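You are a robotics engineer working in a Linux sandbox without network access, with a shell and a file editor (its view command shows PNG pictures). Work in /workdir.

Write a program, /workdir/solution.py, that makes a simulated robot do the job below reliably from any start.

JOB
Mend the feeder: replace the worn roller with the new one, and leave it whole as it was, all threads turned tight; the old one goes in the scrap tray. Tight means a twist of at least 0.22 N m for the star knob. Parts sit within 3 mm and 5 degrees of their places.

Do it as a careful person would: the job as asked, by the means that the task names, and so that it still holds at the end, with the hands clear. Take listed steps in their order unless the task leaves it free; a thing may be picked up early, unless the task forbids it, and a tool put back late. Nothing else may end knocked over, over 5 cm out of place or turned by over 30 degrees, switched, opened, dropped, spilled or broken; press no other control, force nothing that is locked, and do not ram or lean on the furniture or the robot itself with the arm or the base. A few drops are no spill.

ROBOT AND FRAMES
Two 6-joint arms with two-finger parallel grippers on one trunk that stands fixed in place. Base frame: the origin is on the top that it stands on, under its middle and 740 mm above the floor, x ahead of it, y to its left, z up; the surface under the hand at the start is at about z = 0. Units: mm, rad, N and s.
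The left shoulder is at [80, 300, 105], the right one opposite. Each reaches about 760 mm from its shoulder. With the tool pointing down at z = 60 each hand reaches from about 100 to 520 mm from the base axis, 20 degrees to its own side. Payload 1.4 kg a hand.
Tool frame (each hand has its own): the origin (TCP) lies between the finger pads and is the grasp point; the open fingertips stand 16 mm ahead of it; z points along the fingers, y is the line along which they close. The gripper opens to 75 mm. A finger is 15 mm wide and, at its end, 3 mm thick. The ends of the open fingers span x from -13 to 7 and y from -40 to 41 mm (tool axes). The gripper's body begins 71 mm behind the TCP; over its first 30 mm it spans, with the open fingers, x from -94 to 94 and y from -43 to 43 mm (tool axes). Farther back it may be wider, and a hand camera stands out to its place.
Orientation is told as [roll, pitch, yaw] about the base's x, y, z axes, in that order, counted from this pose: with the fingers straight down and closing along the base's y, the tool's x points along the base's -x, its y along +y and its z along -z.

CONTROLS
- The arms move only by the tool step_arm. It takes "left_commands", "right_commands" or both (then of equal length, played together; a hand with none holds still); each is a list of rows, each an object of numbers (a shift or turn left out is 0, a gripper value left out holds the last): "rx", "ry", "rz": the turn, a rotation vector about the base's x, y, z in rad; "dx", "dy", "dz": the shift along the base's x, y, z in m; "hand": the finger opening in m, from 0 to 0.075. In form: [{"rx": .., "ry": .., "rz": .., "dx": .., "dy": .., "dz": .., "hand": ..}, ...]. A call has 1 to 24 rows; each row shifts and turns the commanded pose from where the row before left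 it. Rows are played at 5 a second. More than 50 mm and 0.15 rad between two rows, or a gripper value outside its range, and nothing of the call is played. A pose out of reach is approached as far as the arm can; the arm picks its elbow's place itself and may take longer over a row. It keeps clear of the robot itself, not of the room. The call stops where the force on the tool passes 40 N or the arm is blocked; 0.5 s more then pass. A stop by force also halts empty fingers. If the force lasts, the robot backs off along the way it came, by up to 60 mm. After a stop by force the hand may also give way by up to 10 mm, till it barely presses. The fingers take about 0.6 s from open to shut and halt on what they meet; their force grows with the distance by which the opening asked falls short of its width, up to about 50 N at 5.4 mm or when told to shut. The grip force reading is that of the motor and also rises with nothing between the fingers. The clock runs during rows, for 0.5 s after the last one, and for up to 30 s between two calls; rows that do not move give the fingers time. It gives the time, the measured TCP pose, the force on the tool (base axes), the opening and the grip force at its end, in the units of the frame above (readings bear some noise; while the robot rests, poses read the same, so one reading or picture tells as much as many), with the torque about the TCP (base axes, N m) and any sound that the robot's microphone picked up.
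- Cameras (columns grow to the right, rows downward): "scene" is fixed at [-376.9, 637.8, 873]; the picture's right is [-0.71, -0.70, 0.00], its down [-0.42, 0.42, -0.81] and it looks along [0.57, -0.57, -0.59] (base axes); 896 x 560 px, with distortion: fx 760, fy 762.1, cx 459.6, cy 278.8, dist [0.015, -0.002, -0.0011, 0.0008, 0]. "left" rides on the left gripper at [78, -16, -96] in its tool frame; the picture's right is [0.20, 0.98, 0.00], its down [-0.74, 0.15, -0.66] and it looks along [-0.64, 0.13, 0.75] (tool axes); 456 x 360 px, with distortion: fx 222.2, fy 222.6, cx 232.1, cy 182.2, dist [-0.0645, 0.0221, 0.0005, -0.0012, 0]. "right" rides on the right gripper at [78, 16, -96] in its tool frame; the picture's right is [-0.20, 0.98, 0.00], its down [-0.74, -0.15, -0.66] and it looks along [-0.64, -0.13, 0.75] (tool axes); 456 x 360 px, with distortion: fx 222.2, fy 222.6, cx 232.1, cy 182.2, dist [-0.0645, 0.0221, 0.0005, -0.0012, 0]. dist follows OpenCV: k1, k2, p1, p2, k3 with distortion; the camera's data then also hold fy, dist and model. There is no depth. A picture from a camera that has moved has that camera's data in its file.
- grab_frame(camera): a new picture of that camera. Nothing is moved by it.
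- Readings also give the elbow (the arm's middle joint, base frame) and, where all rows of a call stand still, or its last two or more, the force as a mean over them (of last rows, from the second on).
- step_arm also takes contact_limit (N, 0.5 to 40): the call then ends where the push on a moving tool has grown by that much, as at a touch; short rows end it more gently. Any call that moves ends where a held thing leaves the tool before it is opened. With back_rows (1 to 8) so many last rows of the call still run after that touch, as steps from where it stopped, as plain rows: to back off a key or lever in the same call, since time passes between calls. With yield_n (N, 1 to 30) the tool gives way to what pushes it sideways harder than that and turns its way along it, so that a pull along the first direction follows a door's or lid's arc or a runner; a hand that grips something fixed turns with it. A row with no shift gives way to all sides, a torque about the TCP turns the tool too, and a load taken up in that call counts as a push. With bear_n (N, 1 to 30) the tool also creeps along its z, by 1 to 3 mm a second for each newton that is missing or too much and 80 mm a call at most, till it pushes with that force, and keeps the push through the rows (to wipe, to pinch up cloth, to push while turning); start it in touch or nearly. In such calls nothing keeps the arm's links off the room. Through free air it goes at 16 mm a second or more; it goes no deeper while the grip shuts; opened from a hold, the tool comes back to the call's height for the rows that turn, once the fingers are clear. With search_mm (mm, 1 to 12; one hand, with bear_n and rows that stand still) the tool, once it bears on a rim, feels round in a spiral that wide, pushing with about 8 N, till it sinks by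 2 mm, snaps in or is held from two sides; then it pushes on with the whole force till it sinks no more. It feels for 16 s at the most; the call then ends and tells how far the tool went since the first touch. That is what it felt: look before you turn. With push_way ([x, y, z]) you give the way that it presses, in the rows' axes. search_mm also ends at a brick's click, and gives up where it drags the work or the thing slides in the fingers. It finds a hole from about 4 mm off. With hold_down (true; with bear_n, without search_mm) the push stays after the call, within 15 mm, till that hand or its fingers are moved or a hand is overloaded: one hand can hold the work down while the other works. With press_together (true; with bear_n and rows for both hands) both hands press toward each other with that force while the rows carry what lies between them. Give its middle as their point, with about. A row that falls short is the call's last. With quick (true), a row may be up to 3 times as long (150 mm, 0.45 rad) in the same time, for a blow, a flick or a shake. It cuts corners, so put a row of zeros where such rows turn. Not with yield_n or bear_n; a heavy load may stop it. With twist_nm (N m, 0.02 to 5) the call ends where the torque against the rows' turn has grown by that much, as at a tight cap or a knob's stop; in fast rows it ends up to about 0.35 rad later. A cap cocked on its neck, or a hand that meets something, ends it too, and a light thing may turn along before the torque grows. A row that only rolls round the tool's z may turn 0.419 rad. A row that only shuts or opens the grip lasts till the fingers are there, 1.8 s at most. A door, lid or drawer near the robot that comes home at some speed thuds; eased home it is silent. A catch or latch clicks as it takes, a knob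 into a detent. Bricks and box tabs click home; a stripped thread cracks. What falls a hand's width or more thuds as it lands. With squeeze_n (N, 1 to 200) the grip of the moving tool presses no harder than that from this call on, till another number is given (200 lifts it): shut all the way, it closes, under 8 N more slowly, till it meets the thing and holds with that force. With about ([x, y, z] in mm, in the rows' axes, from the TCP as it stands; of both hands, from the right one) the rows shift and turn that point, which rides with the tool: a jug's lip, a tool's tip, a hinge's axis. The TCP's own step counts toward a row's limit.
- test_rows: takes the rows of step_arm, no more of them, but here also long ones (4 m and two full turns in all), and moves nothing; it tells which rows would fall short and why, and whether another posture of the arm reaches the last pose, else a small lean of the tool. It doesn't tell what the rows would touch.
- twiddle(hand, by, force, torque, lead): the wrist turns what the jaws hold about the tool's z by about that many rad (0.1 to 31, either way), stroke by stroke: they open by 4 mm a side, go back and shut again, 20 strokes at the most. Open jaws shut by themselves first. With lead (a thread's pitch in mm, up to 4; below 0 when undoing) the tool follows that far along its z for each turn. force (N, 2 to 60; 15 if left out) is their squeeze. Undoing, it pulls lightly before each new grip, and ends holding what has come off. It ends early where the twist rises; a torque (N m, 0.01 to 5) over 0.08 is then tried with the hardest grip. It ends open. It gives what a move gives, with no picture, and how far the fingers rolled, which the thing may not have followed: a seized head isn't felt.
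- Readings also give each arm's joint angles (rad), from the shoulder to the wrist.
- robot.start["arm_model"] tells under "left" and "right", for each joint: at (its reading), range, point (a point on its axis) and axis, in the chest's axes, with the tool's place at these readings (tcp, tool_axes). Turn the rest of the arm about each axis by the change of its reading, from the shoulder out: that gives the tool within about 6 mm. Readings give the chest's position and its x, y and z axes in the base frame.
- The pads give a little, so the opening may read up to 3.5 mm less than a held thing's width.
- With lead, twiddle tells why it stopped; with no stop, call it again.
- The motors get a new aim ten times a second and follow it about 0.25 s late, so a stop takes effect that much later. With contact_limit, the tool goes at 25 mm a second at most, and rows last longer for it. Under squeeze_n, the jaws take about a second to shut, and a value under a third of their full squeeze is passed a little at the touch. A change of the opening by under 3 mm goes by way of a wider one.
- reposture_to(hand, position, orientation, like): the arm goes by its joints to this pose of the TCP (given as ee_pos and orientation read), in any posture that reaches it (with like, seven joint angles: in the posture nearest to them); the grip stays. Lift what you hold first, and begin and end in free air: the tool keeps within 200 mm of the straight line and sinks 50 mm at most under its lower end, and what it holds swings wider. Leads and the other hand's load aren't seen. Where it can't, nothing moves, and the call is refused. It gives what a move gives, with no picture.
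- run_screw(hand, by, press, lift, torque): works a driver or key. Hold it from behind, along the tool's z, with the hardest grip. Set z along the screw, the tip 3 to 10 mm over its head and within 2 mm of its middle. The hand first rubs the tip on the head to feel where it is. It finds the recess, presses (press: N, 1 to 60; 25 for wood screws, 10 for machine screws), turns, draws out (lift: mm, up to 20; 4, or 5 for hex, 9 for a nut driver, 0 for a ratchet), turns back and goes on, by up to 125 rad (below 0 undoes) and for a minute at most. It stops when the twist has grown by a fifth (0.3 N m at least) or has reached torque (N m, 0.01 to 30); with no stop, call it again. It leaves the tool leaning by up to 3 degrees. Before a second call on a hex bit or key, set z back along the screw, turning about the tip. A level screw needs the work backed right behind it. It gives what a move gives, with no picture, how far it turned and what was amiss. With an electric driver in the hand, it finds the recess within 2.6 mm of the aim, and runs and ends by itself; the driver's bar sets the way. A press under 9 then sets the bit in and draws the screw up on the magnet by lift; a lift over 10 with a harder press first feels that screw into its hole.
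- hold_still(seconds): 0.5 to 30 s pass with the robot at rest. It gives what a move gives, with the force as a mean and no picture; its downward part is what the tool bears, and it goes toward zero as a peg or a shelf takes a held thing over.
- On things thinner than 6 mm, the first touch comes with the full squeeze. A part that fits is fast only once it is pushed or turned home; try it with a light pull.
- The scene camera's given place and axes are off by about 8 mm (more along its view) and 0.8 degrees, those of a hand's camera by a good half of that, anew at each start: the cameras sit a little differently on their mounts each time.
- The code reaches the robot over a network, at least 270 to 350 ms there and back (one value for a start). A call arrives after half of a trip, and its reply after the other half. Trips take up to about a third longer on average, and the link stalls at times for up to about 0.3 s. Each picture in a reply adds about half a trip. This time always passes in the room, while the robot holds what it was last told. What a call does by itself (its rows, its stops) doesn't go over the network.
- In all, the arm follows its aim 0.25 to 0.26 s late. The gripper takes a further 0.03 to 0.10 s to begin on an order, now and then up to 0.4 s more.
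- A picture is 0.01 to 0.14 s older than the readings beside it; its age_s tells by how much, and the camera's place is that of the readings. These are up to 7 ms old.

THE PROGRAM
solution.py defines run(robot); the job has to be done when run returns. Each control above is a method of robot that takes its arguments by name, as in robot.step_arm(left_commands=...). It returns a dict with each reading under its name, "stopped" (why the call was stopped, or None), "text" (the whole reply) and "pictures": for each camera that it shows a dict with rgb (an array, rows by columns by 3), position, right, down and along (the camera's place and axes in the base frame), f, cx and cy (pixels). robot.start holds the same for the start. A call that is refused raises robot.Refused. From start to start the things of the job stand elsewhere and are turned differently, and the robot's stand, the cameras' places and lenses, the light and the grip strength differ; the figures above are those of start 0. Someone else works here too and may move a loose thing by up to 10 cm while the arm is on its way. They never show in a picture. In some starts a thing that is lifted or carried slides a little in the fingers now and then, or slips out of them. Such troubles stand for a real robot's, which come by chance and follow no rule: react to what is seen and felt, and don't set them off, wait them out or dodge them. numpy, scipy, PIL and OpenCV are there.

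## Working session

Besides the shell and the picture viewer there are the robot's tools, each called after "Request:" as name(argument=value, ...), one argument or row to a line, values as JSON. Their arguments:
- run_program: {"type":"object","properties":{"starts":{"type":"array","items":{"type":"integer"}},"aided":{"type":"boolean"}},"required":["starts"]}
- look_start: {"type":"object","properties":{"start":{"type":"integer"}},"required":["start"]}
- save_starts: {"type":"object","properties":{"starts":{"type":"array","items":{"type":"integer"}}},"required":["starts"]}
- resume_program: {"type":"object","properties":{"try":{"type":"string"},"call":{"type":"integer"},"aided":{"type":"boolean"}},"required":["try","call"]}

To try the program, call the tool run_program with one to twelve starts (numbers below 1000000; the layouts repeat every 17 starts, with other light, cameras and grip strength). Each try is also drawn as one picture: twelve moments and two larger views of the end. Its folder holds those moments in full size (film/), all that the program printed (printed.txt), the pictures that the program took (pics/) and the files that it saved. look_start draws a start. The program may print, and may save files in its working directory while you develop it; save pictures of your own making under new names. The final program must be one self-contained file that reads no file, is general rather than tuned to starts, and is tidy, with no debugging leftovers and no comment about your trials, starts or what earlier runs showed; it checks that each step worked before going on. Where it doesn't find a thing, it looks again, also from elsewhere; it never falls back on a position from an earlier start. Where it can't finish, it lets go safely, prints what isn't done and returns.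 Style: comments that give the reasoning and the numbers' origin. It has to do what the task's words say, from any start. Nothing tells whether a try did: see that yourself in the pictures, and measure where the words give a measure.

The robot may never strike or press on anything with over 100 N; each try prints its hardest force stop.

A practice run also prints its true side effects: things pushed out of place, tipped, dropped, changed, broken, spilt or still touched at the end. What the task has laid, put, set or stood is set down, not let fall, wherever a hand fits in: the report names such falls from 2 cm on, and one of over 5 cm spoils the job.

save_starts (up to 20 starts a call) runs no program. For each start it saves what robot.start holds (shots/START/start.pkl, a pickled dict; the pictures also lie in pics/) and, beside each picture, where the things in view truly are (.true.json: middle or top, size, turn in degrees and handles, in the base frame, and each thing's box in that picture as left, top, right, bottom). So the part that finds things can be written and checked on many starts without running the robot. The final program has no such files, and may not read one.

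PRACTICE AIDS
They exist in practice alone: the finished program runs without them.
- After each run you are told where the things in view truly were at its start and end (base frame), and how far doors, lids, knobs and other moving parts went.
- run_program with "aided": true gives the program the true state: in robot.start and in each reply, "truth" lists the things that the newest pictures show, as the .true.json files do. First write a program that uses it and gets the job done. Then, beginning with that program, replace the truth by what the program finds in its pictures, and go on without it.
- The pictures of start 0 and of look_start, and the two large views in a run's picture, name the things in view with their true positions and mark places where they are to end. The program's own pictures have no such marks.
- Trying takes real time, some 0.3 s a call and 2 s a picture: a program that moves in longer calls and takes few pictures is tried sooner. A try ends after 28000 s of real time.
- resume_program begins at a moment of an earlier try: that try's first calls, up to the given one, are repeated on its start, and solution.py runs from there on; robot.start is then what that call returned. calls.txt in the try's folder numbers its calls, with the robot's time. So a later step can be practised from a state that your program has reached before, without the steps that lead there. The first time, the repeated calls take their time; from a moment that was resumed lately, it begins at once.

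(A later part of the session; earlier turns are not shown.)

```bash
cd /workdir; cat -n dev/parts/60_bench.py | sed 's/^ *//'
```

```text
1	
2	
3	# ---------------------------------------------------------------- what stands where
4	
5	class Part(Item):
6	    """A thing of the job. Its state is "seated" (on its shaft or studs), "loose" (at rest at T), "held" or
7	    "lost". stops are the heights of its underside at which it can stay on its shaft or studs; at the
8	    last one it meets them."""
9	
10	    def __init__(self, name, kind, seat=None, stops=(0.0,)):
11	        super().__init__(name, kind.solids, seat)
12	        self.kind, self.seat, self.stops, self.entry = kind, seat, stops, stops[-1]
13	        self.state = "lost" if seat is None else "seated"
14	        self.fallen = False      # from a slip till a hand has set it down again
15	
16	    def middle(self):
17	        return apply(self.T, self.kind.middle)
18	
19	    def standing(self):
20	        return tilt_of(self.T) < 0.3
21	
22	    def home(self):
23	        return self.state == "seated" and abs(self.T[2, 3] - self.seat[2, 3]) < 2.5
24	
25	    def deep_on_shaft(self):
26	        return (self.kind in (ROLLER, WORN) and self.T[2, 3] < self.entry - 10
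27	                and np.linalg.norm((self.T - self.seat)[:2, 3]) < 6)
28	
29	    def perches(self):
30	        """The poses in which it may have dropped back onto its shaft or studs."""
31	        turns = np.array([0, 1, -1]) * KNOB.period / 3 if self.kind is KNOB else [0.0]
32	        return [upright(np.r_[self.seat[:2, 3], z], yaw_of(self.seat) + turn) for z in self.stops for turn in turns]
33	
34	
35	class Bench:
36	    """The known things, and maps of the bench top: where it has been seen bare, and how high things are."""
37	
38	    CELL, CORNER = 3.0, np.array([-150.0, -810.0])
39	    GRID = np.dstack([*np.meshgrid(np.arange(300) * CELL - 150, np.arange(540) * CELL - 810), np.zeros((540, 300))])
40	
41	    def __init__(self, feet):
42	        self.pillars = np.array(feet + [np.zeros(3)])      # the arms' feet and the post between them, 45 mm in radius
43	        self.from_robot = np.linalg.norm(self.GRID[:, :, None] - self.pillars, axis=3).min(2)
44	        self.frame, self.bar, self.rollers, self.collars, self.knobs, self.parts = None, None, [], [], [], []
45	        self.bare, self.once_bare = np.zeros((2,) + self.GRID.shape[:2], bool)
46	        self.leaflet = np.zeros(self.bare.shape, np.float32)      # its height over each cell
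47	        self.met = []      # tool poses on the way to which the hand met something
48	
49	    def set_feeder(self, T):
50	        """Takes the feeder to stand at T, whole."""
51	        self.frame = Item("feeder", FRAME, T)
52	        self.rollers = [Part("roller", ROLLER, T @ seat, ROLLER_STOPS) for seat in ROLLER_SEATS]
53	        self.collars = [Part("collar", COLLAR, T @ seat, (COLLAR_SEAT, SHAFT_TOP)) for seat in COLLAR_SEATS]
54	        self.bar = Part("bar", BAR, T @ BAR_SEATS[0], (BAR_SEAT, SHAFT_TOP, STUD_TOP))
55	        self.knobs = [Part(f"{side} knob", KNOB, T @ seat, (THREAD_TOP, STUD_TOP))
56	                      for side, seat in zip(("right", "left"), KNOB_SEATS)]
57	        self.parts = self.rollers + self.collars + [self.bar] + self.knobs
58	
59	    def things(self, but=None):
60	        present = [part for part in self.parts if part.state in ("seated", "loose") and part is not but]
61	        return present + ([self.frame] if self.frame else [])
62	
63	    def landmarks(self):
64	        """What the cameras take their bearings from: the feeder's parts whose outline is exact."""
65	        return [self.frame] + [p for p in self.parts if p.home() and p.kind in (ROLLER, BAR)]
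66	
67	    def pegs(self, part):
68	        """The poses of a roller or collar that has dropped onto a shaft or stud near by: cocked on its tip,
69	        or as far down as it goes on one that is not its own."""
70	        for y, top in [(y, SHAFT_TOP) for y in SHAFTS] + [(y, STUD_TOP) for y in STUDS]:
71	            T = self.frame.T @ upright([0, y, BAR_SEAT])
72	            if part.kind not in (KNOB, BAR) and np.linalg.norm((T - part.T)[:2, 3]) < 50:
73	                yield from [T] * int(np.linalg.norm((T - part.seat)[:2, 3]) > 10)
74	                for way in np.arange(8) * np.pi / 4:
75	                    yield T @ pose(rot(rot(way * UP) @ [0.45, 0, 0]), (top - 5 - BAR_SEAT) * UP)
76	
77	    def at(self, chart, points):
78	        index = np.rint((points[..., :2] - self.CORNER) / self.CELL).astype(int)
79	        return chart[np.clip(index[..., 1], 0, chart.shape[0] - 1), np.clip(index[..., 0], 0, chart.shape[1] - 1)]
80	
81	    def note(self, view, close):
82	        """Marks the bench as bare where a picture shows it so. A close picture also takes the mark
83	        back where it shows something, 12 mm wide or more, that no known thing accounts for."""
84	        pixels = view.project(self.GRID)
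85	        shown = view.inside(pixels) & ((self.GRID - view.T[:3, 3]) @ view.T[:3, 2] > 50)
86	        plain = np.zeros(shown.shape, np.float32)
87	        plain[shown] = suits(sample(view.colour, pixels[shown]), "bench")
88	        coarse, shape = cells(view, 6)
89	        covered = widen((cast(view, self.things() + view.robot, coarse)[1] >= 0).reshape(shape), 1)
90	        shown[shown] = sample(covered.astype(np.float32), (pixels[shown] + 0.5) / 6 - 0.5) < 0.3
91	        self.bare |= shown & (cv2.medianBlur(plain, 5) > 0.4)
92	        self.once_bare |= self.bare
93	        if close:
94	            strange = shown & (plain < 0.03) & (np.linalg.norm(self.GRID - view.T[:3, 3], axis=2) < 300)
95	            self.bare &= cv2.morphologyEx(strange.astype(np.uint8), cv2.MORPH_OPEN, np.ones((4, 4))) == 0
96	
97	    def behind(self):
98	        """The far side of the feeder, where the leaflet stands."""
99	        return apply(inv(self.frame.T), self.GRID)[..., 0] > 50
100	
101	    def place_leaflet(self):
102	        """Fits the leaflet's footprint, with a bare rim before and beside it, into the bench that was never seen bare."""
103	        def covered(points, T, rim):
104	            x, y, _ = np.moveaxis(apply(inv(T), points), -1, 0)
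105	            return (-rim < x) & (x < LEAFLET_DEPTH) & (np.abs(y) < LEAFLET_WIDTH / 2 + rim)
106	
107	        near = np.linalg.norm(self.GRID - self.frame.T[:3, 3], axis=2) < 520
108	        hidden = np.where(self.once_bare, -1, self.behind() & near & (self.tops() == 0)).astype(np.float32)
109	        hidden, around, found = np.pad(hidden, 90), self.GRID[:181, :181] - self.GRID[90, 90], []
110	        for yaw in yaw_of(self.frame.T) + np.radians(np.arange(-40, 41, 2)):
111	            T = upright((0, 0, 0), yaw)
112	            shape = (2.0 * covered(around, T, 0) - covered(around, T, 20)).astype(np.float32)
113	            _, score, _, (column, row) = cv2.minMaxLoc(cv2.matchTemplate(hidden, shape, cv2.TM_CCORR))
114	            found.append((score, shifted(T, self.GRID[row, column])))
115	        T = max(found, key=lambda fit: fit[0])[1]
116	        self.leaflet = (covered(self.GRID, T, 0) * LEAFLET_SLOPE * apply(inv(T), self.GRID)[..., 0]).astype(np.float32)
117	
118	    def tops(self, but=None):
119	        """For each cell, the height of the known things."""
120	        top = np.zeros(self.bare.shape, np.float32)
121	        shapes = [apply(item.T, solid.points) for item in self.things(but) for solid in item.solids]
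122	        for points in sorted(shapes, key=lambda points: points[:, 2].max()):
123	            outline_cells = cv2.convexHull(np.rint((points[:, :2] - self.CORNER) / self.CELL).astype(np.int32))
124	            cv2.fillConvexPoly(top, outline_cells, float(points[:, 2].max()))
125	        return top
126	
127	    def bears(self, tops, kind, T):
128	        """Whether a thing could rest at T: on what is under it, and with its core sunk into nothing."""
129	        points, middle = apply(T, kind.skin), apply(T, kind.middle)
130	        under = self.at(tops, middle + 0.6 * (points - middle))
131	        return abs(under.max() - points[:, 2].min()) < 3.5
132	
133	    def heights(self, but=None, margin=3.0):
134	        """For each cell, the height to stay above."""
135	        top = self.tops(but)
136	        if self.frame:
137	            # Whatever hides the bench on the far side is taken to rise as steeply as a leaflet on its stand.
138	            unknown = self.behind() & ~self.once_bare & (top == 0)
139	            inward = self.CELL * cv2.distanceTransform(unknown.astype(np.uint8), cv2.DIST_L2, 3)
140	            top = np.max([top, self.leaflet, LEAFLET_SLOPE * (inward - 15)], axis=0)
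141	        size = 2 * int(round(margin / self.CELL)) + 1
142	        return np.where(self.from_robot < 55, 1000, cv2.dilate(top, cv2.getStructuringElement(cv2.MORPH_ELLIPSE, (size, size))))
143	
144	    def clearance(self, heights, points):
145	        return (points[:, 2] - self.at(heights, points)).min()
146	
147	    def nearest_pillar(self, points):
148	        return min(self.pillars, key=lambda pillar: np.linalg.norm((points - pillar)[:, :2], axis=1).min())
149	
150	    def elbow_room(self, part):
151	        """For each cell, how far it is to the nearest place that is not free for the part."""
152	        free = self.bare & (self.heights(part, 0) == 0)
153	        return self.CELL * cv2.distanceTransform(free.astype(np.uint8), cv2.DIST_L2, 5)
154	
155	    def fits(self, room, kind, places, yaw, gap=28.0):
156	        """Whether a part may stand at the places, with a gap around it for the open fingers."""
157	        half = (kind.size[0] - kind.size[1]) / 2
158	        spine = np.linspace(-half, half, 13)[:, None] * [np.cos(yaw), np.sin(yaw), 0]
159	        return self.at(room, places[..., None, :] + spine).min(-1) >= kind.size[1] / 2 + gap
160	
161	    def mishaps(self, tool):
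162	        """How often the hand has met something on its way to about this pose."""
163	        return sum(np.linalg.norm((tool - met)[:2, 3]) < 25 and abs(wrap(yaw_of(tool) - yaw_of(met))) < 0.5 for met in self.met)
164	
165	    def spots(self, part, arms):
166	        """Free places (place, yaw) for a part within easy reach of the arms, the nearest first."""
167	        room, places = self.elbow_room(part), self.GRID[::5, ::5][~self.behind()[::5, ::5]]
168	        far, near = np.max([arm.distance(places) for arm in arms], axis=0), self.at(self.from_robot, places)
169	        keep = (near > 170) & (far < 430)
170	        for met in self.met:
171	            keep &= np.linalg.norm((places - met[:3, 3])[:, :2], axis=1) > 45
172	        cost = (np.linalg.norm((places - part.middle())[:, :2], axis=1)
173	                + 1.5 * (np.maximum(far - 330, 0) + np.maximum(240 - near, 0)))
174	        places, cost = places[keep], cost[keep]
175	        found = []
176	        for turn in np.radians([0, 30, -30, 60, -60, 90]) if part.kind is BAR else [0.0]:
177	            yaw = yaw_of(part.T) + turn
178	            fitting = np.flatnonzero(self.fits(room, part.kind, places, yaw))
179	            found += [(cost[k] + 100 * abs(turn), places[k], yaw) for k in fitting]
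180	        chosen = []
181	        for _, place, yaw in sorted(found, key=lambda entry: entry[0]):
182	            if all(np.linalg.norm(place - other) > 40 or yaw != turned_to for other, turned_to in chosen):
183	                chosen.append((place, yaw))
184	                if len(chosen) == 12:
185	                    break
186	        return chosen
187	
188	    def ways_out(self, part):
189	        """Places to which a part on the bench can slide in a straight line, those with the most room first."""
190	        heights, points = self.heights(part, 0), apply(part.T, part.kind.skin)
191	        room = self.CELL * cv2.distanceTransform((self.once_bare & (heights == 0)).astype(np.uint8), cv2.DIST_L2, 5)
192	        worth = np.minimum(self.from_robot, 240) + np.minimum(room, 80)
193	        ways = [rot(angle * UP) @ [length, 0, 0] for angle in np.arange(0, 6.28, np.pi / 8) for length in (50, 100)]
194	        places = [part.T[:3, 3] + way for way in ways
195	                  if not any(self.at(heights, points + share * way).any() for share in (0.2, 0.4, 0.6, 0.8, 1.0, 1.1))]
196	        return sorted((place for place in places if self.at(worth, place) > self.at(worth, part.T[:3, 3]) + 20),
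197	                      key=lambda place: -self.at(worth, place))
198	
199	    @staticmethod
200	    def stations(arm, goal, farthest):
201	        """Tool poses, a row apart, that lead around the arm's foot to the goal, on an arc no wider than farthest."""
202	        ends, tilts = [], []
203	        for share, T in enumerate((arm.true(), goal)):
204	            heading = arm.heading(T[:3, 3])
205	            ends.append([heading, arm.distance(T[:3, 3]), T[2, 3], wrap(yaw_of(T) - heading), share])
206	            tilts.append(rot(-yaw_of(T) * UP) @ T[:3, :3])
207	        legs, tilt = np.repeat(ends, 2, axis=0), rotvec(tilts[1] @ tilts[0].T)
208	        turning = np.abs(legs[2] - legs[1])[[0, 3]].sum() > 0.5
209	        legs[1:3, 1] = np.clip(legs[1:3, 1], TURNING_ROOM * turning, farthest)
210	        stations = [legs[0]]
211	        for a, b in zip(legs, legs[1:]):
212	            change = b - a
213	            way = np.hypot(change[0] * max(a[1], b[1]), change[1])
214	            turn = abs(change[0] + change[3]) + change[4] * np.linalg.norm(tilt)
215	            stations += list(np.linspace(a, b, int(np.ceil(max(way / 28, turn / 0.135, change[4]))) + 1)[1:])
216	        return [pose(rot((heading + roll) * UP) @ rot(share * tilt) @ tilts[0], arm.around(heading, distance, z))
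217	                for heading, distance, z, roll, share in stations]
218	
219	    def cleared(self, arm, T, body, heights):
220	        """The tool's pose, raised till its body clears everything by 12 mm; None if that is out of reach."""
221	        pivot = arm.in_hand[:3, 3] if arm.held else None
222	        for _ in range(8):
223	            lean = arm.least_lean(arm.as_read(T), pivot=pivot)[0]
224	            if lean == np.inf:
225	                return None
226	            points = apply(arm.leaned(T, lean, pivot), body)
227	            lack = 12 - self.clearance(heights, points)
228	            if lack < 2:
229	                break
230	            # What is too high to get over is the robot itself, and that is passed at more of a distance.
231	            away = unit((T[:3, 3] - self.nearest_pillar(points)) * [1, 1, 0])
232	            T = shifted(T, lack * UP if lack < 400 else 12 * away)
233	        return T if lack < 400 else None
234	
235	    def route(self, arm, goal, width):
236	        """Steps that lead straight up and to a place above the goal, or None. A loose roller may stand anywhere,
237	        unseen. Only the leaflet asks for over 190 mm; rather than climb it, the hand is drawn in for the way round."""
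238	        heights, body = np.maximum(self.heights(margin=12), ROLLER.size[2]), arm.skin(max(arm.width(), width or 0))
239	        if arm.held:
240	            body = np.vstack([body, apply(arm.in_hand, arm.held.kind.skin)])
241	        paths = []
242	        for farthest in (np.inf, 330, 290, 250, TURNING_ROOM):
243	            path = [self.cleared(arm, T, body, heights) for T in self.stations(arm, goal, farthest)]
244	            if all(T is not None for T in path):
245	                paths.append(np.array(path))
246	                if paths[-1][:, 2, 3].max() <= max(path[0][2, 3], path[-1][2, 3], 190):
247	                    break
248	        if not paths:
249	            return None
250	        path = min(paths, key=lambda path: path[:, 2, 3].max())
251	        path[:, 2, 3] = [path[max(k - 1, 0):k + 2, 2, 3].max() for k in range(len(path))]
252	        # The tool trails its command, so it waits a row at the top before it goes sideways.
253	        return arm.line(arm.read(), arm.as_read(path[0]), 20) + [(arm.as_read(T), width) for T in path]
```

```bash
cd /workdir; cat -n dev/parts/70_scout.py | sed 's/^ *//'
```

```text
1	
2	
3	# ---------------------------------------------------------------- moving about and looking
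4	
5	# Scores of a guess at a part's pose: right ones reach 0.4 to 0.9 in close pictures, wrong ones stay under 0.2.
6	SURE, LIKELY, FAINT = 0.28, 0.1, 0.03
7	
8	
9	class Scout:
10	    """Both arms and all cameras. Places count from the feeder: each camera is fitted to its outline."""
11	
12	    def __init__(self, robot):
13	        self.link = Link(robot)
14	        self.arms = [Arm(self.link, side) for side in ("left", "right")]
15	        self.bench = Bench([arm.foot for arm in self.arms])
16	        self.first_views = {name: self.link.view(name, picture) for name, picture in robot.start["pictures"].items()}
17	        self.first_views["scene"].robot = self.own_parts()
18	        self.feeder_in_scene = None      # its place as the scene camera has it
19	        self.working = None
20	
21	    # -- moving
22	
23	    def travel(self, arm, goal, width=None):
24	        """Goes to a place above the goal. One arm works at a time; the other waits off to its side."""
25	        if self.working not in (None, arm):
26	            self.rest(self.working)
27	        self.working = arm
28	        for _ in range(3):
29	            steps = self.bench.route(arm, goal, width)
30	            if steps is None:
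31	                raise Trouble(f"the {arm.side} hand has no clear way to {np.round(goal[:3, 3])}")
32	            arm.anchor()
33	            if arm.drive(steps):
34	                return
35	            self.check_grip(arm)
36	            if not arm.fell_short:
37	                break
38	            if arm.too_near:
39	                away = (apply(arm.true(), arm.skin(arm.width()))[:, None] - self.bench.pillars).reshape(-1, 3) * [1, 1, 0]
40	                arm.move(shifted(arm.true(), 9 * unit(min(away, key=np.linalg.norm))))
41	        raise Trouble(f"the {arm.side} hand was stopped on its way")
42	
43	    def rest(self, arm):
44	        heading = np.sign(arm.foot[1])
45	        self.travel(arm, tool_pose(arm.around(heading, 220, 175), heading))
46	        self.working = None
47	
48	    def gaze(self, arm, place, swing=0.0, height=175):
49	        """Puts the hand's camera where it sees a place in the part of its picture that the fingers leave free."""
50	        side, distance = np.sign(arm.foot[1]), arm.distance(place)
51	        heading = side * np.clip(side * arm.heading(place), -1.4, 2.4)      # the hand cannot pass between foot and post
52	        swing = np.copysign(max(abs(swing), min((200 - distance) / 70, 1.4)), swing)      # near the foot: from the side
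53	        radius = np.clip(distance - 30 * np.cos(swing), 170, 350 + max(175 - height, 0))
54	        lean = np.clip(np.arctan2(distance - radius - 30, height + 65), 0, 0.6)
55	        self.travel(arm, arm.leaned(tool_pose(arm.around(heading, radius, height), heading + swing), lean),
56	                    None if arm.held else 75)
57	
58	    # -- pictures
59	
60	    def own_parts(self):
61	        return [item for arm in self.arms for item in arm.items() + arm.links()] + [POST]
62	
63	    def scene(self):
64	        view = self.link.view("scene")
65	        view.robot = self.own_parts()
66	        return self.trued(view)
67	
68	    def trued(self, view):
69	        """Shifts the scene camera by the error with which it sees the feeder."""
70	        if self.feeder_in_scene is not None:
71	            view.T = shifted(view.given, self.bench.frame.T[:3, 3] - self.feeder_in_scene)
72	        return view
73	
74	    def look(self, arm, rough=False):
75	        """A picture from the hand, which also corrects what is known of the hand and of its load.
76	        view.fixed tells whether the feeder was made out in it."""
77	        view = self.link.view(arm.side)
78	        self.check_grip(arm)
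79	        view.fixed = self.bench.frame is not None and self.take_bearings(arm, view, rough)
80	        view.T = arm.true() @ arm.mount
81	        if arm.held:
82	            self.fit_held(arm, view)
83	        view.robot = self.own_parts()
84	        if arm.calibrated:
85	            self.bench.note(view, close=True)
86	        return view
87	
88	    def take_bearings(self, arm, view, rough):
89	        rates = arm.settle_doubt()
90	        tool, spread, landmarks = arm.true(), rates @ arm.doubt @ rates.T, self.bench.landmarks()
91	        pivot, start = tool[:3, 3], np.zeros(6)
92	
93	        def place_camera(twist):
94	            view.T = twist_pose(twist, pivot) @ tool @ arm.mount
95	            return self.bench.things() + arm.items(view.T @ inv(arm.mount))
96	
97	        for _ in range(2 if rough else 0):
98	            # The apparent turn is shared out between a shift and a turn by how doubtful each of them is.
99	            turn = rough_turn(view, landmarks, place_camera(start), 80)
100	            sight = self.bench.frame.T[:3, 3] + 50 * UP - view.T[:3, 3]
101	            across = np.cross(sight, np.eye(3)).T / (sight @ sight)
102	            effect = np.hstack([across, np.eye(3) + across @ np.cross(np.eye(3), view.T[:3, 3] - pivot).T])
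103	            start = start + spread @ effect.T @ np.linalg.solve(effect @ spread @ effect.T, turn)
104	        for reaches in [(10, 8, 6, 4, 3, 2, 2)] if rough else [(5, 3, 2, 2), (10, 7, 5, 3, 2, 2)]:
105	            fit = align(view, landmarks, place_camera(start), pivot, spread, reaches, start, camera=True)
106	            fixed = fit.share > 0.55 and fit.count > 30
107	            if fixed:
108	                arm.learn(rates, twist_of(view.T @ inv(tool @ arm.mount), pivot), fit.info)
109	            if fixed or fit.count < 10:
110	                break
111	        return fixed
112	
113	    def check_grip(self, arm):
114	        """The jaws are told to shut, so they close on whatever leaves them."""
115	        part = arm.held
116	        if part is None:
117	            return
118	        part.T = arm.true() @ arm.in_hand
119	        if arm.width() < arm.closed_to - 6:
120	            arm.held, part.state, part.fallen = None, "lost", True
121	            raise Trouble(f"the {part.name} slipped out of the fingers")
122	
123	    def fit_held(self, arm, view):
124	        """Finds how the part lies in the fingers. It can slide in the pads' plane and turn in it."""
125	        tool, part = arm.true(), arm.held
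126	        others = self.bench.things() + gripper_items(tool, arm.width())
127	        axes = np.kron(np.eye(2), tool[:3, :3])
128	
129	        def fitted(start, spread, reaches):
130	            item = Item("held", part.solids, tool @ twist_pose(start, GRIP_POINT) @ arm.settled_as)
131	            spread = axes @ np.diag(np.square(spread)) @ axes.T
132	            fit = align(view, [item], others + [item], apply(tool, GRIP_POINT), spread, reaches, step=1.5)
133	            return fit, inv(tool) @ item.T
134	
135	        # The distance from the camera shows only in the outline's size, which glints falsify by 1 %. So
136	        # the part is kept near where it was, unless the picture plainly says that it has slid.
137	        fit, in_hand = fitted(np.zeros(6), [0.8, 0.4, 0.45, 0.002, 0.008, 0.01], (6, 4, 3, 2, 2))
138	        moved = np.linalg.norm(apply(in_hand, part.kind.middle) - apply(arm.settled_as, part.kind.middle))
139	        if fit.share < 0.6 or moved > 2.2:
140	            tries = [(fitted(np.array([x, 0, z, 0, turn, 0]), [3, 0.4, 3, 0.002, 0.03, 0.01], (8, 6, 4, 3, 2, 2)), turn)
141	                     for x, z in ((0, 0), (-6, 0), (6, 0), (0, 6), (-6, 6), (6, 6), (0, 12)) for turn in (-0.2, 0, 0.2)]
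142	            (slid_fit, slid), _ = max(tries, key=lambda found: found[0][0].count * (1 - abs(found[1])))
143	            if slid_fit.count >= (fit.count if moved > 2.2 else 1.3 * fit.count + 6) and slid_fit.share > 0.55:
144	                fit, in_hand, arm.settled_as = slid_fit, slid, slid
145	        arm.in_hand, part.T = in_hand, tool @ in_hand
146	
147	    # -- getting to know the place
148	
149	    def spot_feeder(self, view, levels=(0.0,)):
150	        T = feeder_in(view, levels)
151	        if T is not None:
152	            self.bench.set_feeder(upright(T[:3, 3] * [1, 1, 0], yaw_of(T)))
153	        return T
154	
155	    def find_feeder(self):
156	        """Sends the arms to their sides and looks for the feeder: with the scene camera, else with the hands."""
157	        for arm in self.arms:
158	            arm.move(shifted(arm.true(), max(175 - arm.true()[2, 3], 0) * UP))      # the hands start lower than the knobs
159	            self.rest(arm)
160	        for view in (self.scene(), self.first_views["scene"]):
161	            T = self.spot_feeder(view, (0, -30, 30))
162	            if T is not None:
163	                self.feeder_in_scene = T[:3, 3]
164	                return
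165	        for arm in self.arms:
166	            for heading in np.radians([0, -35, -70]) * np.sign(arm.foot[1]):
167	                self.gaze(arm, arm.around(heading, 320, 0))
168	                if self.spot_feeder(self.look(arm)) is not None:
169	                    return
170	        raise Trouble("the feeder was not found")
171	
172	    def calibrate(self, arm):
173	        """Fits the hand's camera to its fingers, then the arm's errors to the feeder, seen from three sides."""
174	        shots = [(self.first_views[arm.side], 75.0)]
175	        for swing in (0.0, 0.8, -0.8):
176	            for width in (30, 75):
177	                arm.grip(width)
178	                shots.append((self.link.view(arm.side), arm.width()))
179	            mount, share = fit_mount(shots, arm.mount, arm.side == "right")
180	            if share > 0.5:
181	                break
182	            self.gaze(arm, self.bench.frame.T[:3, 3], swing)      # another background for the black fingers
183	        arm.mount, views = mount, []
184	        for y, swing in ((0, 0.0), (70, 0.8), (-70, -0.8), (-70, 0.4), (70, -0.4), (0, 0.0), (0, 0.6), (0, -0.6)):
185	            self.gaze(arm, apply(self.bench.frame.T, [0, y, 0]), swing)
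186	            view = self.look(arm, rough=len(views) < 1)
187	            if not view.fixed and not views and not any(other.calibrated for other in self.arms):
188	                self.spot_feeder(view)      # it is not where it seemed to be from afar
189	            views += [view] if view.fixed else []
190	            if len(views) == 3:
191	                break
192	        if not views:
193	            raise Trouble(f"the {arm.side} hand's camera does not make out the feeder")
194	        arm.calibrated = True
195	        return views
196	
197	    # -- the loose things
198	
199	    def weigh(self, part, T, views, shift, rise=0.7, tilt=0.002):
200	        """Fits a guess to the pictures. Gives how well their colours and edges bear it out, and the fitted
201	        pose. A wrong height shows in the second picture, since the guess may no longer shift there."""
202	        item, scores = Item(part.name, part.solids, T), []
203	        for view in views:
204	            others = self.bench.things(part) + view.robot
205	            fit = refine(view, item, others, (10, 7, 5, 3, 2, 2) if shift > 2 else (4, 3, 2), shift, rise, tilt=tilt)
206	            sight, match = judge(view, part.kind, item.T, others)
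207	            scores.append(match * np.sqrt(fit.share * fit.least) if sight > 0.12 else 0.1)
208	            shift = min(shift, 1.5) if sight > 0.12 else shift
209	        return np.mean(scores), item.T
210	
211	    def locate(self, part, views, least):
212	        """Whether the pictures show the part, wherever it has got to; if so, notes it there. One that has
213	        slipped may be on a shaft or stud, on the plate or the bar, or in the tray."""
214	        bench, kind, last = self.bench, part.kind, None if part.T is None else part.kind.footing(part.T) * [1, 1, 0]
215	        levels = [0.0] + [TRAY_FLOOR] * (part.fallen or kind is WORN) + [PLATE_TOP, KNOB_SEAT] * part.fallen
216	        tops, found = bench.tops(part), []
217	        if part.fallen:
218	            found += [(*self.weigh(part, T, views, 0.7), T) for T in part.perches()]
219	            on_pegs = [self.weigh(part, T, views, 2.5, 2.5, 0.3 * tilt_of(T) + 0.002) for T in bench.pegs(part)]
220	            found += [(score, T, None) for score, T in on_pegs if score > SURE]
221	        for view in views:
222	            others = bench.things(part) + view.robot
223	            for place in patches(view, kind, others, levels, last):
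224	                if place[2] == 0 or abs(bench.at(tops, place) - place[2]) < 3.5:
225	                    found += [(*self.weigh(part, T, views, 5.0), None) for T in guesses(view, kind, others, place, 0.25)
226	                              if last is None or bench.bears(tops, kind, T)]
227	
228	        def belief(guess):
229	            """The leaflet's drawings look like the parts, so it counts against a guess to be far from the last place."""
230	            far = 0 if last is None else min(max(np.linalg.norm(guess[1][:2, 3] - last[:2]) - 100, 0) / 1200, 0.25)
231	            return guess[0] - 0.03 * (tilt_of(guess[1]) > 0.3) - far
232	
233	        if not found or belief(max(found, key=belief)) < least:
234	            return False
235	        _, T, perch = max(found, key=belief)
236	        if perch is not None and np.isclose(perch[2, 3], part.seat[2, 3]):
237	            T = perch
238	        if kind is BAR and T[:3, 0] @ part.T[:3, 0] < 0:
239	            T = T @ upright((0, 0, 0), np.pi)
240	        part.T, part.state = T, "loose" if perch is None or kind is KNOB else "seated"
241	        return True
242	
243	    def pictures_of(self, part, places, swings, height=175):
244	        arm = min(self.arms, key=lambda arm: abs(arm.distance(part.middle()) - 300) + 100 * (arm is not self.working))
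245	        if not arm.calibrated:
246	            self.calibrate(arm)
247	        for place, swing in product(places, swings):
248	            self.gaze(arm, place, swing, height)
249	            yield self.look(arm)
250	
251	    def inspect(self, part):
252	        """Only close pictures from two sides tell for sure how a part lies, and on what."""
253	        place = part.middle()
254	        views = list(self.pictures_of(part, [place], (0.8, -0.8), min(place[2] + 75 + part.kind.size[0], 175)))
255	        return self.locate(part, views, SURE)
256	
257	    def inspect_bar(self, bar):
258	        """A bar that has fallen may lean on something or stand on its edge. That takes pictures from all round:
259	        of where it fell, and then of both halves of what those show."""
260	        last, views = bar.T, list(self.pictures_of(bar, [bar.middle()], (1.2, 0, -1.2)))
261	        if self.locate(bar, views, SURE) and bar.state == "seated":
262	            return True
263	        bar.T, bar.state = last, "lost"
264	        T, _ = tumbled_bar(views, self.bench.things(), last)
265	        views += self.pictures_of(bar, apply(T, [[-80, 0, 0], [80, 0, 0]]), (-0.8, 0.8))
266	        T, votes = tumbled_bar(views, self.bench.things(), pose(last[:3, :3], T[:3, 3]))
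267	        if (votes > 5).sum() >= 3:
268	            bar.T, bar.state = T, "loose"
269	        return bar.state == "loose"
270	
271	    def lookouts(self, last):
272	        """Pictures of ever more of the bench: around the last place first, and now and then the scene's."""
273	        if self.working and last is not None:
274	            self.gaze(self.working, last)
275	            yield self.look(self.working)
276	        last = self.bench.frame.T[:3, 3] if last is None else last
277	        stations = [(arm, arm.around(heading, distance, 0)) for arm in self.arms
278	                    for heading in np.radians([-75, -50, -25, 0, 25, 50, 75]) for distance in (150, 360)]
279	        stations.sort(key=lambda station: np.linalg.norm(station[1] - last) + 150 * (station[0] is not self.working))
280	        for count, (arm, place) in enumerate(stations):
281	            if count % 4 == 0:
282	                yield self.scene()
283	            if not arm.calibrated:
284	                self.calibrate(arm)
285	            self.gaze(arm, place, 0.01 * (-1) ** (count // 2))
286	            yield self.look(arm)
287	
288	    def search(self, part, views=()):
289	        """Finds a part that is lost or has not been seen yet, in the pictures at hand or in new ones. At the
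290	        start a plain sighting will do: the hand looks again before it grips."""
291	        last = part.T
292	        if last is None and any(self.locate(part, [view], SURE) and part.standing() for view in views):
293	            return
294	        part.T, part.state = last, "lost"
295	        if part.kind is BAR and (part.fallen or not part.standing()) and self.inspect_bar(part):
296	            return
297	        for view in chain(views, self.lookouts(None if last is None else part.middle())):
298	            if self.locate(part, [view], LIKELY) and self.inspect(part):
299	                return
300	            part.T, part.state = last, "lost"
301	        raise Trouble(f"the {part.name} was not found")
302	
303	    def confirm(self, part, view, least=SURE):
304	        """Whether a close picture shows a loose part at its place; if so, corrects that."""
305	        score, T = self.weigh(part, part.T, [view], 5.0)
306	        # A bar that has moved along by one or two of its holes still suits most of its old outline.
307	        rivals = [T @ pose(None, [x, 0, 0]) for x in (-117, -58, 58, 117) if part.kind is BAR]
308	        there = score > least and all(self.weigh(part, rival, [view], 5.0)[0] < score + 0.05 for rival in rivals)
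309	        if there:
310	            part.T = T
311	        return there
312	
313	    def track(self, arm, part):
314	        """The same with a new picture, but a part that is not seen there is searched for. A glint can hide it
315	        from one side: if it turns up at its place after all, the hand comes back and a faint likeness will do."""
316	        was, tool, width = part.T, arm.true(), None if arm.held else arm.width()
317	        view = self.look(arm)
318	        if self.confirm(part, view):
319	            return True
320	        self.search(part, [view])
321	        if part.state != "loose" or cdist(apply(was, part.kind.skin), apply(part.T, part.kind.skin)).min(1).max() > 7:
322	            return False
323	        part.T = was
324	        self.travel(arm, tool, width)
325	        self.confirm(part, self.look(arm), FAINT)
326	        return True
```

```bash
cd /workdir; cat -n dev/parts/80_handle.py | sed 's/^ *//'
```

```text
1	
2	
3	# ---------------------------------------------------------------- picking and placing
4	
5	ANY_YAW = np.radians(np.arange(0, 360, 15))
6	GENTLY = {"contact_limit": 20}      # N; the joints' friction alone reads as up to 15
7	SLACK_GRIP, FULL_GRIP = 6, 200      # N; the first still carries a roller, the second lifts the limit
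8	SLANTS = (0.78, 0.68, 0.35, 0.0, -0.3, -0.48, -0.58)      # beyond these leans the gripper's body meets the bench
9	
10	
11	class Target:
12	    """Where a part is to rest: the place, the yaws allowed, and the height up to which a shaft guides it. With
13	    tilt, it is let go tilted by that much; with lean, at whatever tilt it has when the tool leans by that much."""
14	
15	    def __init__(self, place, yaws=ANY_YAW, guided=0.0, tilt=0.0, lean=None):
16	        self.place, self.yaws, self.guided, self.tilt, self.lean = place, yaws, guided, tilt, lean
17	
18	    def poses(self, kind, hold):
19	        """The part's poses there, when the tool has this pose in the part's frame."""
20	        T = pose(rot([self.tilt, 0, 0])) if self.lean is None else tool_pose((0, 0, 0), 0, self.lean) @ inv(hold)
21	        T = kind.grounded(T) if tilt_of(T) else T
22	        return [upright(self.place, yaw) @ T for yaw in self.yaws]
23	
24	
25	def seat_of(part):
26	    return Target(part.seat[:3, 3], [yaw_of(part.seat)] if part.kind is BAR else ANY_YAW, guided=part.entry + 4)
27	
28	
29	def hold_on(kind, turn, lean, back=0.0):
30	    """The tool's pose in a part's frame: turned about the part's axis, leaned, and drawn back."""
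31	    return tool_pose([0, 0, kind.grip_height], turn, lean) @ pose(None, -GRIP_POINT - back * UP)
32	
33	
34	def opening_for(kind, hold):
35	    """The part's width between the fingers, and 9 mm on either side."""
36	    return min(np.ptp(kind.skin @ hold[:3, 1]) + 18, 75)
37	
38	
39	def outcome(kind, hold, lean):
40	    """The tilt that a part drops to when it is let go with the tool at a lean, plus the angle that it drops by."""
41	    tilt = tilt_of(tool_pose((0, 0, 0), 0, lean) @ inv(hold))
42	    tilt = tilt if kind is KNOB else min(tilt, np.pi - tilt)      # the other parts' ends are alike
43	    rest = min(kind.tilts, key=lambda rest: abs(rest - tilt))
44	    return rest + abs(rest - tilt)
45	
46	
47	def odd_holds(part):
48	    """(cost, hold) for the grips on a part at any slant, and on the bar also away from its middle."""
49	    kind, axis = part.kind, part.T[:3, 2]
50	    if kind is BAR:
51	        upper_side = pose(rot([-np.pi / 2, 0, 0]), [0, 2, 7]) if on_side(part.T) else np.eye(4)
52	        return [(0.02 * back + 0.05 * abs(slant) + abs(x) / 200, shifted(upper_side, [x, 0, 0]) @ hold_on(BAR, turn, slant, back))
53	                for x, turn, slant, back in product(range(-120, 121, 20), (0, np.pi), SLANTS[1:6], (0, 3))]
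54	    if abs(axis[2]) > 0.9:
55	        yaws = yaw_of(part.T) + np.arange(0, 6.28, max(kind.period, ANY_YAW[1]))
56	    else:
57	        yaws = np.arctan2(axis[1], axis[0]) + np.arange(0, 6.28, np.pi if kind is KNOB else np.pi / 2)
58	    middle = apply(part.T, kind.grip_height * UP if part.standing() else kind.skin.mean(0))
59	    return [(0.02 * back + 0.05 * abs(slant), inv(part.T) @ tool_pose(middle, yaw, slant) @ pose(None, -GRIP_POINT - back * UP))
60	            for yaw, slant, back in product(yaws, SLANTS, (0, 3, 6))]
61	
62	
63	def balanced(hold):
64	    """Whether a part can be lifted in a hold. The pads let the bar tip from 0.3 N m on; 60 mm off its middle make 0.18."""
65	    return abs(apply(hold, GRIP_POINT)[0]) < 61
66	
67	
68	class Handler(Scout):
69	    """Plans grips that suit both ends of a move, and carries parts."""
70	
71	    # -- planning
72	
73	    def best_pair(self, arm, kind, pairs, heights, guided, ahead):
74	        """Of (part's pose, hold) pairs, the one within reach and clear of other things at which the
75	        wrist is rolled the least. The fingers must close on a level line and lean by 47 degrees at most.
76	        Planning ahead asks for more room, since the grip will not come out just as planned."""
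77	        gap_left, room = (1.5, 0.06) if ahead else (-2.5, 0.025)
78	
79	        def roll(tool):
80	            return abs(wrap(yaw_of(tool) - arm.heading(tool[:3, 3])))
81	
82	        for T, hold in sorted(pairs, key=lambda pair: roll(pair[0] @ pair[1]) + np.pi * self.bench.mishaps(pair[0] @ pair[1])):
83	            tool = T @ hold
84	            if (tool[2, 2] < -0.68 and (abs(tool[2, 1]) < 0.2 or kind is BAR) and roll(tool) < 2.0 and arm.distance(T[:3, 3]) < 640
85	                    and self.bench.clearance(heights, apply(tool, arm.skin(opening_for(kind, hold)))) > gap_left
86	                    and all(arm.reaches(shifted(tool, rise * UP), room) for rise in {0, max(guided - T[2, 3], 0)})
87	                    and arm.let_near(tool)):
88	                return T, hold
89	        return None
90	
91	    def resting_pose(self, arm, part, hold, target, heights, ahead=False):
92	        pairs = [(T, hold) for T in target.poses(part.kind, hold)]
93	        pair = self.best_pair(arm, part.kind, pairs, heights, target.guided, ahead)
94	        return pair and pair[0]
95	
96	    def plan(self, part, targets_for, arms, leans=None):
97	        """An arm and a hold that serve both where a standing part is and at one of that arm's targets."""
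98	        kind, leans = part.kind, leans or (0, 0.09, 0.17, 0.26, 0.35, 0.45)      # a lean gains height
99	        guided = part.entry + 4 if part.state == "seated" else 0.0
100	        arms = sorted(arms, key=lambda arm: arm.distance(part.middle()))
101	        targets = {arm: targets_for(arm) for arm in arms}
102	        # A change of hands is worth it where it saves two steps of lean.
103	        options = sorted([(k + 1.5 * (arm is not self.working), arm, lean, back) for arm in arms
104	                          for k, lean in enumerate(leans) for back in (0, 3)], key=lambda option: option[0])
105	        for heights in (self.bench.heights(part, 6), self.bench.heights(part, 3)):
106	            for _, arm, lean, back in options:
107	                pairs = [(part.T, hold_on(kind, turn, lean, back)) for turn in np.arange(0, 6.28, max(kind.period, ANY_YAW[1]))]
108	                # The bar's two holds differ in where it can go without being swung round; the others' are all alike.
109	                groups = [[pair] for pair in pairs] if kind is BAR else [pairs]
110	                pairs = [self.best_pair(arm, kind, group, heights, guided, True) for group in groups]
111	                for target, (_, hold) in product(targets[arm], filter(None, pairs)):
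112	                    if self.resting_pose(arm, part, hold, target, heights, True) is not None:
113	                        return arm, hold
114	        return None
115	
116	    def plan_awkward(self, part):
117	        """Any grip that gets a part out of a tight corner to a free place: at a slant, or off the bar's middle.
118	        A toppled part is let go with the tool leaning the other way. That turns it by up to 78 degrees, and it
119	        drops onto its end; where there is no room for that, it is laid across the arm's heading for next time."""
120	        kind, options = part.kind, []
121	        for cost, hold in odd_holds(part):
122	            tilt, last = min((outcome(kind, hold, lean), lean) for lean in SLANTS)
123	            options.append((cost + tilt * (kind is not BAR) + self.bench.mishaps(part.T @ hold), hold, last))
124	        spots = {arm: self.bench.spots(part, [arm])[:4] for arm in self.arms}
125	        for heights in (self.bench.heights(part, 3), self.bench.heights(part, 0)):
126	            for _, hold, last in sorted(options, key=lambda option: option[0]):
127	                for arm in sorted(self.arms, key=lambda arm: arm is not self.working):
128	                    if self.best_pair(arm, kind, [(part.T, hold)], heights, 0.0, True):
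129	                        targets = (self.sliding(part) if not balanced(hold) else
130	                                   self.parking(part, [arm]) if part.standing() or kind is BAR else
131	                                   self.slanted(arm, spots[arm], [last]))
132	                        if any(self.resting_pose(arm, part, hold, target, heights, True) is not None for target in targets):
133	                            return arm, hold
134	        return None
135	
136	    @staticmethod
137	    def slanted(arm, spots, leans):
138	        """With the wrist rolled by 75 to 90 degrees, both leans are in reach all over the bench."""
139	        return [Target(place, arm.heading(place) + np.radians([75, -75, 90, -90]), lean=lean) for lean in leans for place, _ in spots]
140	
141	    def sliding(self, part):
142	        return [Target(place, [yaw_of(part.T)], tilt=np.pi / 2 * on_side(part.T)) for place in self.bench.ways_out(part)]
143	
144	    def parking(self, part, arms):
145	        """A bar on its edge topples once it leans by 24 degrees, so it is let go at 38."""
146	        spots = self.bench.spots(part, arms)
147	        if part.kind is not BAR:
148	            return [Target(place) for place, _ in spots]
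149	        tilts = np.radians([90 - 38, 90 + 38]) if on_side(part.T) else [0.0]
150	        return [Target(place, [yaw + turn], tilt=tilt) for turn in (0, np.pi) for place, yaw in spots for tilt in tilts]
151	
152	    def fetch(self, part, targets_for, arms=None, leans=None):
153	        """Gets the part into a hand that can bring it to a target. Where no one grip does that, it is
154	        first stood up, or handed over on the bench."""
155	        for arm in self.arms:
156	            if arm.held:
157	                self.park(arm)
158	        for _ in range(8):
159	            if part.state == "lost":
160	                self.search(part)
161	            direct = part.standing() and self.plan(part, targets_for, arms or self.arms, leans)
162	            upright_plan = direct or part.standing() and self.plan(part, lambda arm: self.parking(part, self.arms), self.arms)
163	            arm, hold = upright_plan or self.plan_awkward(part) or (None, None)
164	            if arm is None and self.working is None:
165	                raise Trouble(f"no hand can get hold of the {part.name}")
166	            if arm is None:
167	                self.rest(self.working)      # it may be in the other hand's way
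168	            elif not arm.calibrated:
169	                self.calibrate(arm)      # its reach is known only then
170	            elif not balanced(hold):
171	                self.drag(arm, part, hold)
172	            else:
173	                self.take(arm, part, hold)
174	                if direct:
175	                    return arm
176	                self.park(arm, shared=True)
177	        raise Trouble(f"no grip on the {part.name} suits where it has to go")
178	
179	    # -- doing
180	
181	    def steer(self, arm, goal, within, lever=0.0):
182	        """Small moves till the tool is at the goal; a turn counts as the way it makes at the lever's end."""
183	        for _ in range(4):
184	            shift, turn = gap(arm.true(), goal)
185	            if np.linalg.norm(shift[:2]) + lever * abs(turn[2]) < within and abs(shift[2]) < 1.5:
186	                return True
187	            if not arm.move(goal):
188	                raise Trouble(f"the {arm.side} hand met something")
189	        return False
190	
191	    def lower(self, arm, goal):
192	        if not arm.move(goal, **GENTLY):
193	            self.check_grip(arm)
194	            self.bench.met.append(goal)
195	            raise Trouble(f"the {arm.side} hand met something on its way down")
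196	
197	    def close_on(self, arm, part, hold):
198	        """Shuts the fingers; the pads give, so they read up to 3.5 mm less than the part's width."""
199	        off = (inv(arm.true()) @ part.T - inv(hold))[:3, 3] * [1, 0, 1]      # the fingers centre it along y
200	        arm.grip(0)
201	        width = np.ptp(part.kind.skin @ hold[:3, 1])
202	        if not -6 < arm.width() - width < 5:
203	            part.state = "lost" if part.state == "loose" else part.state
204	            raise Trouble(f"the fingers closed to {arm.width():.0f} mm on the {part.name}")
205	        arm.hold(part, shifted(inv(hold), off), arm.width())
206	
207	    def grasp(self, arm, part, hold):
208	        self.travel(arm, part.T @ hold, opening_for(part.kind, hold))
209	        if part.state != "loose":
210	            self.look(arm)
211	        elif not self.track(arm, part):
212	            raise Trouble(f"the {part.name} was not where it had been")
213	        self.lower(arm, shifted(part.T @ hold, 2 * UP))
214	        view = self.look(arm)
215	        if part.state == "loose":
216	            self.confirm(part, view)      # the fingers may hide too much of it by now
217	        self.steer(arm, part.T @ hold, 1.2, part.kind.size[0] / 2)
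218	        self.close_on(arm, part, hold)
219	
220	    def drag(self, arm, part, hold):
221	        """Slides the bar along the bench: gripped near its end and lifted, it would tip in the fingers."""
222	        heights, targets = self.bench.heights(part, 0), self.sliding(part)
223	        self.grasp(arm, part, hold)
224	        poses = (self.resting_pose(arm, part, hold, target, heights) for target in targets)
225	        goal = next((T for T in poses if T is not None), part.T)
226	        arm.press(shifted(arm.true(), (goal - part.T)[:3, 3] * [1, 1, 0]), 10, **GENTLY)
227	        self.release(arm, "loose")
228	        self.travel(arm, arm.true())
229	        self.search(part)
230	
231	    def ease(self, arm, z):
232	        """Moves a roller along its shaft to a height, in a slack grip. The wrist gives under a load, which
233	        can cock a roller till it locks; held so lightly, it rights itself."""
234	        try:
235	            arm.grip(0, squeeze_n=SLACK_GRIP)
236	            arm.press(shifted(arm.true(), (z - arm.held.T[2, 3]) * UP), **GENTLY)
237	        finally:
238	            arm.grip(0, squeeze_n=FULL_GRIP)
239	        self.look(arm)
240	
241	    def lift(self, arm, z):
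242	        """Draws the held part straight up to a height; False if it holds on."""
243	        part = arm.held
244	        top = shifted(arm.true(), (z - part.T[2, 3]) * UP)
245	        lifted = arm.press(top, 15, contact_limit=30)
246	        self.check_grip(arm)
247	        if not lifted and part.deep_on_shaft():
248	            self.ease(arm, part.entry)
249	            lifted = arm.press(top, 15, contact_limit=30)
250	            self.check_grip(arm)
251	        return lifted
252	
253	    def take(self, arm, part, hold):
254	        state = part.state
255	        self.grasp(arm, part, hold)
256	        was = part.T
257	        lifted = self.lift(arm, max(part.entry + 5 if state == "seated" else 0, was[2, 3] + 20))
258	        if not lifted or part.T[2, 3] < was[2, 3] + 5:
259	            arm.press(was @ inv(arm.in_hand), **GENTLY)
260	            self.release(arm, "seated" if part.kind is KNOB and was[2, 3] > KNOB_SEAT + 4 else state)      # on its thread still
261	            part.T = was
262	            raise Trouble(f"the {part.name} is stuck")
263	        self.look(arm)
264	
265	    def release(self, arm, state):
266	        """Takes the push off first, or the open hand would spring down."""
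267	        part, hold = arm.held, inv(arm.in_hand)
268	        self.check_grip(arm)
269	        arm.press(arm.true())
270	        arm.grip(opening_for(part.kind, hold))
271	        arm.held, part.state = None, state
272	
273	    def carry(self, arm, targets):
274	        """Goes above the first target that suits the grip; gives it, and the part's pose there."""
275	        part, hold = arm.held, inv(arm.in_hand)
276	        for heights in (self.bench.heights(part, margin) for margin in (12, 6, 3, 0)):
277	            for target in targets:
278	                T = self.resting_pose(arm, part, hold, target, heights)
279	                if T is not None and self.bench.route(arm, T @ hold, None):
280	                    self.travel(arm, T @ hold)
281	                    return target, T
282	        raise Trouble(f"the {part.name} cannot be brought to its place with this grip")
283	
284	    def put(self, arm, T):
285	        """Lowers the part to rest at T. The last 5 mm lie beyond it: they allow for errors of height."""
286	        part = arm.held
287	        self.lower(arm, shifted(T, 8 * UP) @ inv(arm.in_hand))
288	        arm.press(shifted(T, -5 * UP) @ inv(arm.in_hand), **GENTLY)
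289	        self.check_grip(arm)
290	        if part.T[2, 3] > T[2, 3] + 6:
291	            self.bench.met.append(T @ inv(arm.in_hand))
292	            raise Trouble(f"the {part.name} does not come down to rest")
293	        self.release(arm, "loose")
294	        part.T, part.fallen = shifted(T, (part.T[:3, 3] - T[:3, 3]) * [1, 1, 0]), False
295	        if part.kind is BAR and on_side(T):      # drawn straight up, the lower finger would set it on edge again
296	            arm.move(arm.true() @ pose(None, -35 * UP))
297	        self.travel(arm, arm.true())
298	        if tilt_of(T) > 0.01:
299	            self.search(part)      # it has dropped to some rest
300	        else:
301	            self.track(arm, part)
302	
303	    def set_down(self, arm, targets):
304	        part = arm.held
305	        for _ in range(3):
306	            target, T = self.carry(arm, targets)
307	            self.look(arm)
308	            if self.bench.fits(self.bench.elbow_room(part), part.kind, target.place, yaw_of(T), gap=18):
309	                return self.put(arm, T)
310	            targets = [other for other in targets if np.linalg.norm(other.place - target.place) > 60]
311	        raise Trouble(f"there is no free place for the {part.name}")
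312	
313	    def park(self, arm, shared=False):
314	        """Sets the held part down at a free place; shared prefers one that both arms reach."""
315	        part, hold = arm.held, inv(arm.in_hand)
316	        targets = (self.parking(part, self.arms) if shared else []) + self.parking(part, [arm])
317	        if part.kind is not BAR:
318	            leans = sorted(SLANTS, key=lambda lean: outcome(part.kind, hold, lean))
319	            targets += self.slanted(arm, self.bench.spots(part, [arm])[:5], leans)
320	        self.set_down(arm, targets)
321	
322	    def line_up(self, arm, T):
323	        """Holds the part 3 mm over its shaft or stud, till a picture shows it on the axis."""
324	        part = arm.held
325	        over = shifted(T, (part.entry + 3 - T[2, 3]) * UP)
326	        for _ in range(5):
327	            view = self.look(arm)
328	            if np.linalg.norm(rotvec(arm.in_hand[:3, :3].T @ arm.taken_as[:3, :3])) > 0.07:
329	                raise Trouble(f"the {part.name} has turned in the fingers")
330	            shift, turn = gap(part.T, over)
331	            miss = np.linalg.norm(shift[:2]) + part.kind.size[0] / 2 * abs(turn[2])
332	            if view.fixed and miss < 1.2 and abs(shift[2]) < 2:
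333	                break
334	            self.steer(arm, over @ inv(arm.in_hand), 0.9, part.kind.size[0] / 2)
335	        arm.anchor()
336	
337	    def feel_around(self, arm, T):
338	        """Pushes toward T along a spiral 3 mm wide, twisting a little for the bar's two ends. Friction holds
339	        the part off its command, so the spiral is shifted by as much as it stands off the axis."""
340	        centre = shifted(T, np.clip((T - arm.true() @ arm.in_hand)[:3, 3], -3, 3) * [1, 1, 0])
341	        twists = [np.r_[3 * np.sqrt(k / 23) * rot(0.9 * k * UP)[:, 0], 0.012 * np.sin(0.55 * k) * UP] for k in range(1, 24)]
342	        poses = [twist_pose(twist, T[:3, 3]) @ centre for twist in twists] + [T]
343	        arm.drive([(arm.as_read(part_at @ inv(arm.in_hand)), None) for part_at in poses])
344	
345	    def push_to(self, arm, T, z, beyond):
346	        """Pushes the part down its axis to a height, feeling around if it stops short. The arm is a
347	        spring of 0.8 N/mm, so the way beyond sets the force."""
348	        part, goal = arm.held, shifted(T, (z - beyond - T[2, 3]) * UP)
349	        arm.press(goal @ inv(arm.in_hand), **GENTLY)
350	        self.check_grip(arm)
351	        if part.T[2, 3] > z + 2.5 and not part.deep_on_shaft():
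352	            self.feel_around(arm, shifted(T, (max(z - beyond, part.T[2, 3] - 10) - T[2, 3]) * UP))
353	            arm.press(goal @ inv(arm.in_hand), **GENTLY)
354	            self.check_grip(arm)
355	        for _ in range(2):
356	            if part.T[2, 3] > z + 2.5 and part.deep_on_shaft():
357	                self.ease(arm, z - beyond)
358	        return part.T[2, 3] <= z + 2.5
359	
360	    def insert(self, arm):
361	        """Slides the held part down its shaft or studs onto its seat, and lets go of it there."""
362	        part = arm.held
363	        _, T = self.carry(arm, [seat_of(part)])
364	        for _ in range(3):
365	            self.line_up(arm, T)
366	            if self.push_to(arm, T, part.entry - 6, 2) and self.push_to(arm, T, T[2, 3], 6):
367	                self.release(arm, "seated")
368	                part.T, part.fallen = T, False
369	                return
370	            self.lift(arm, part.entry + 8)
371	        raise Trouble(f"the {part.name} does not go onto its seat")
```

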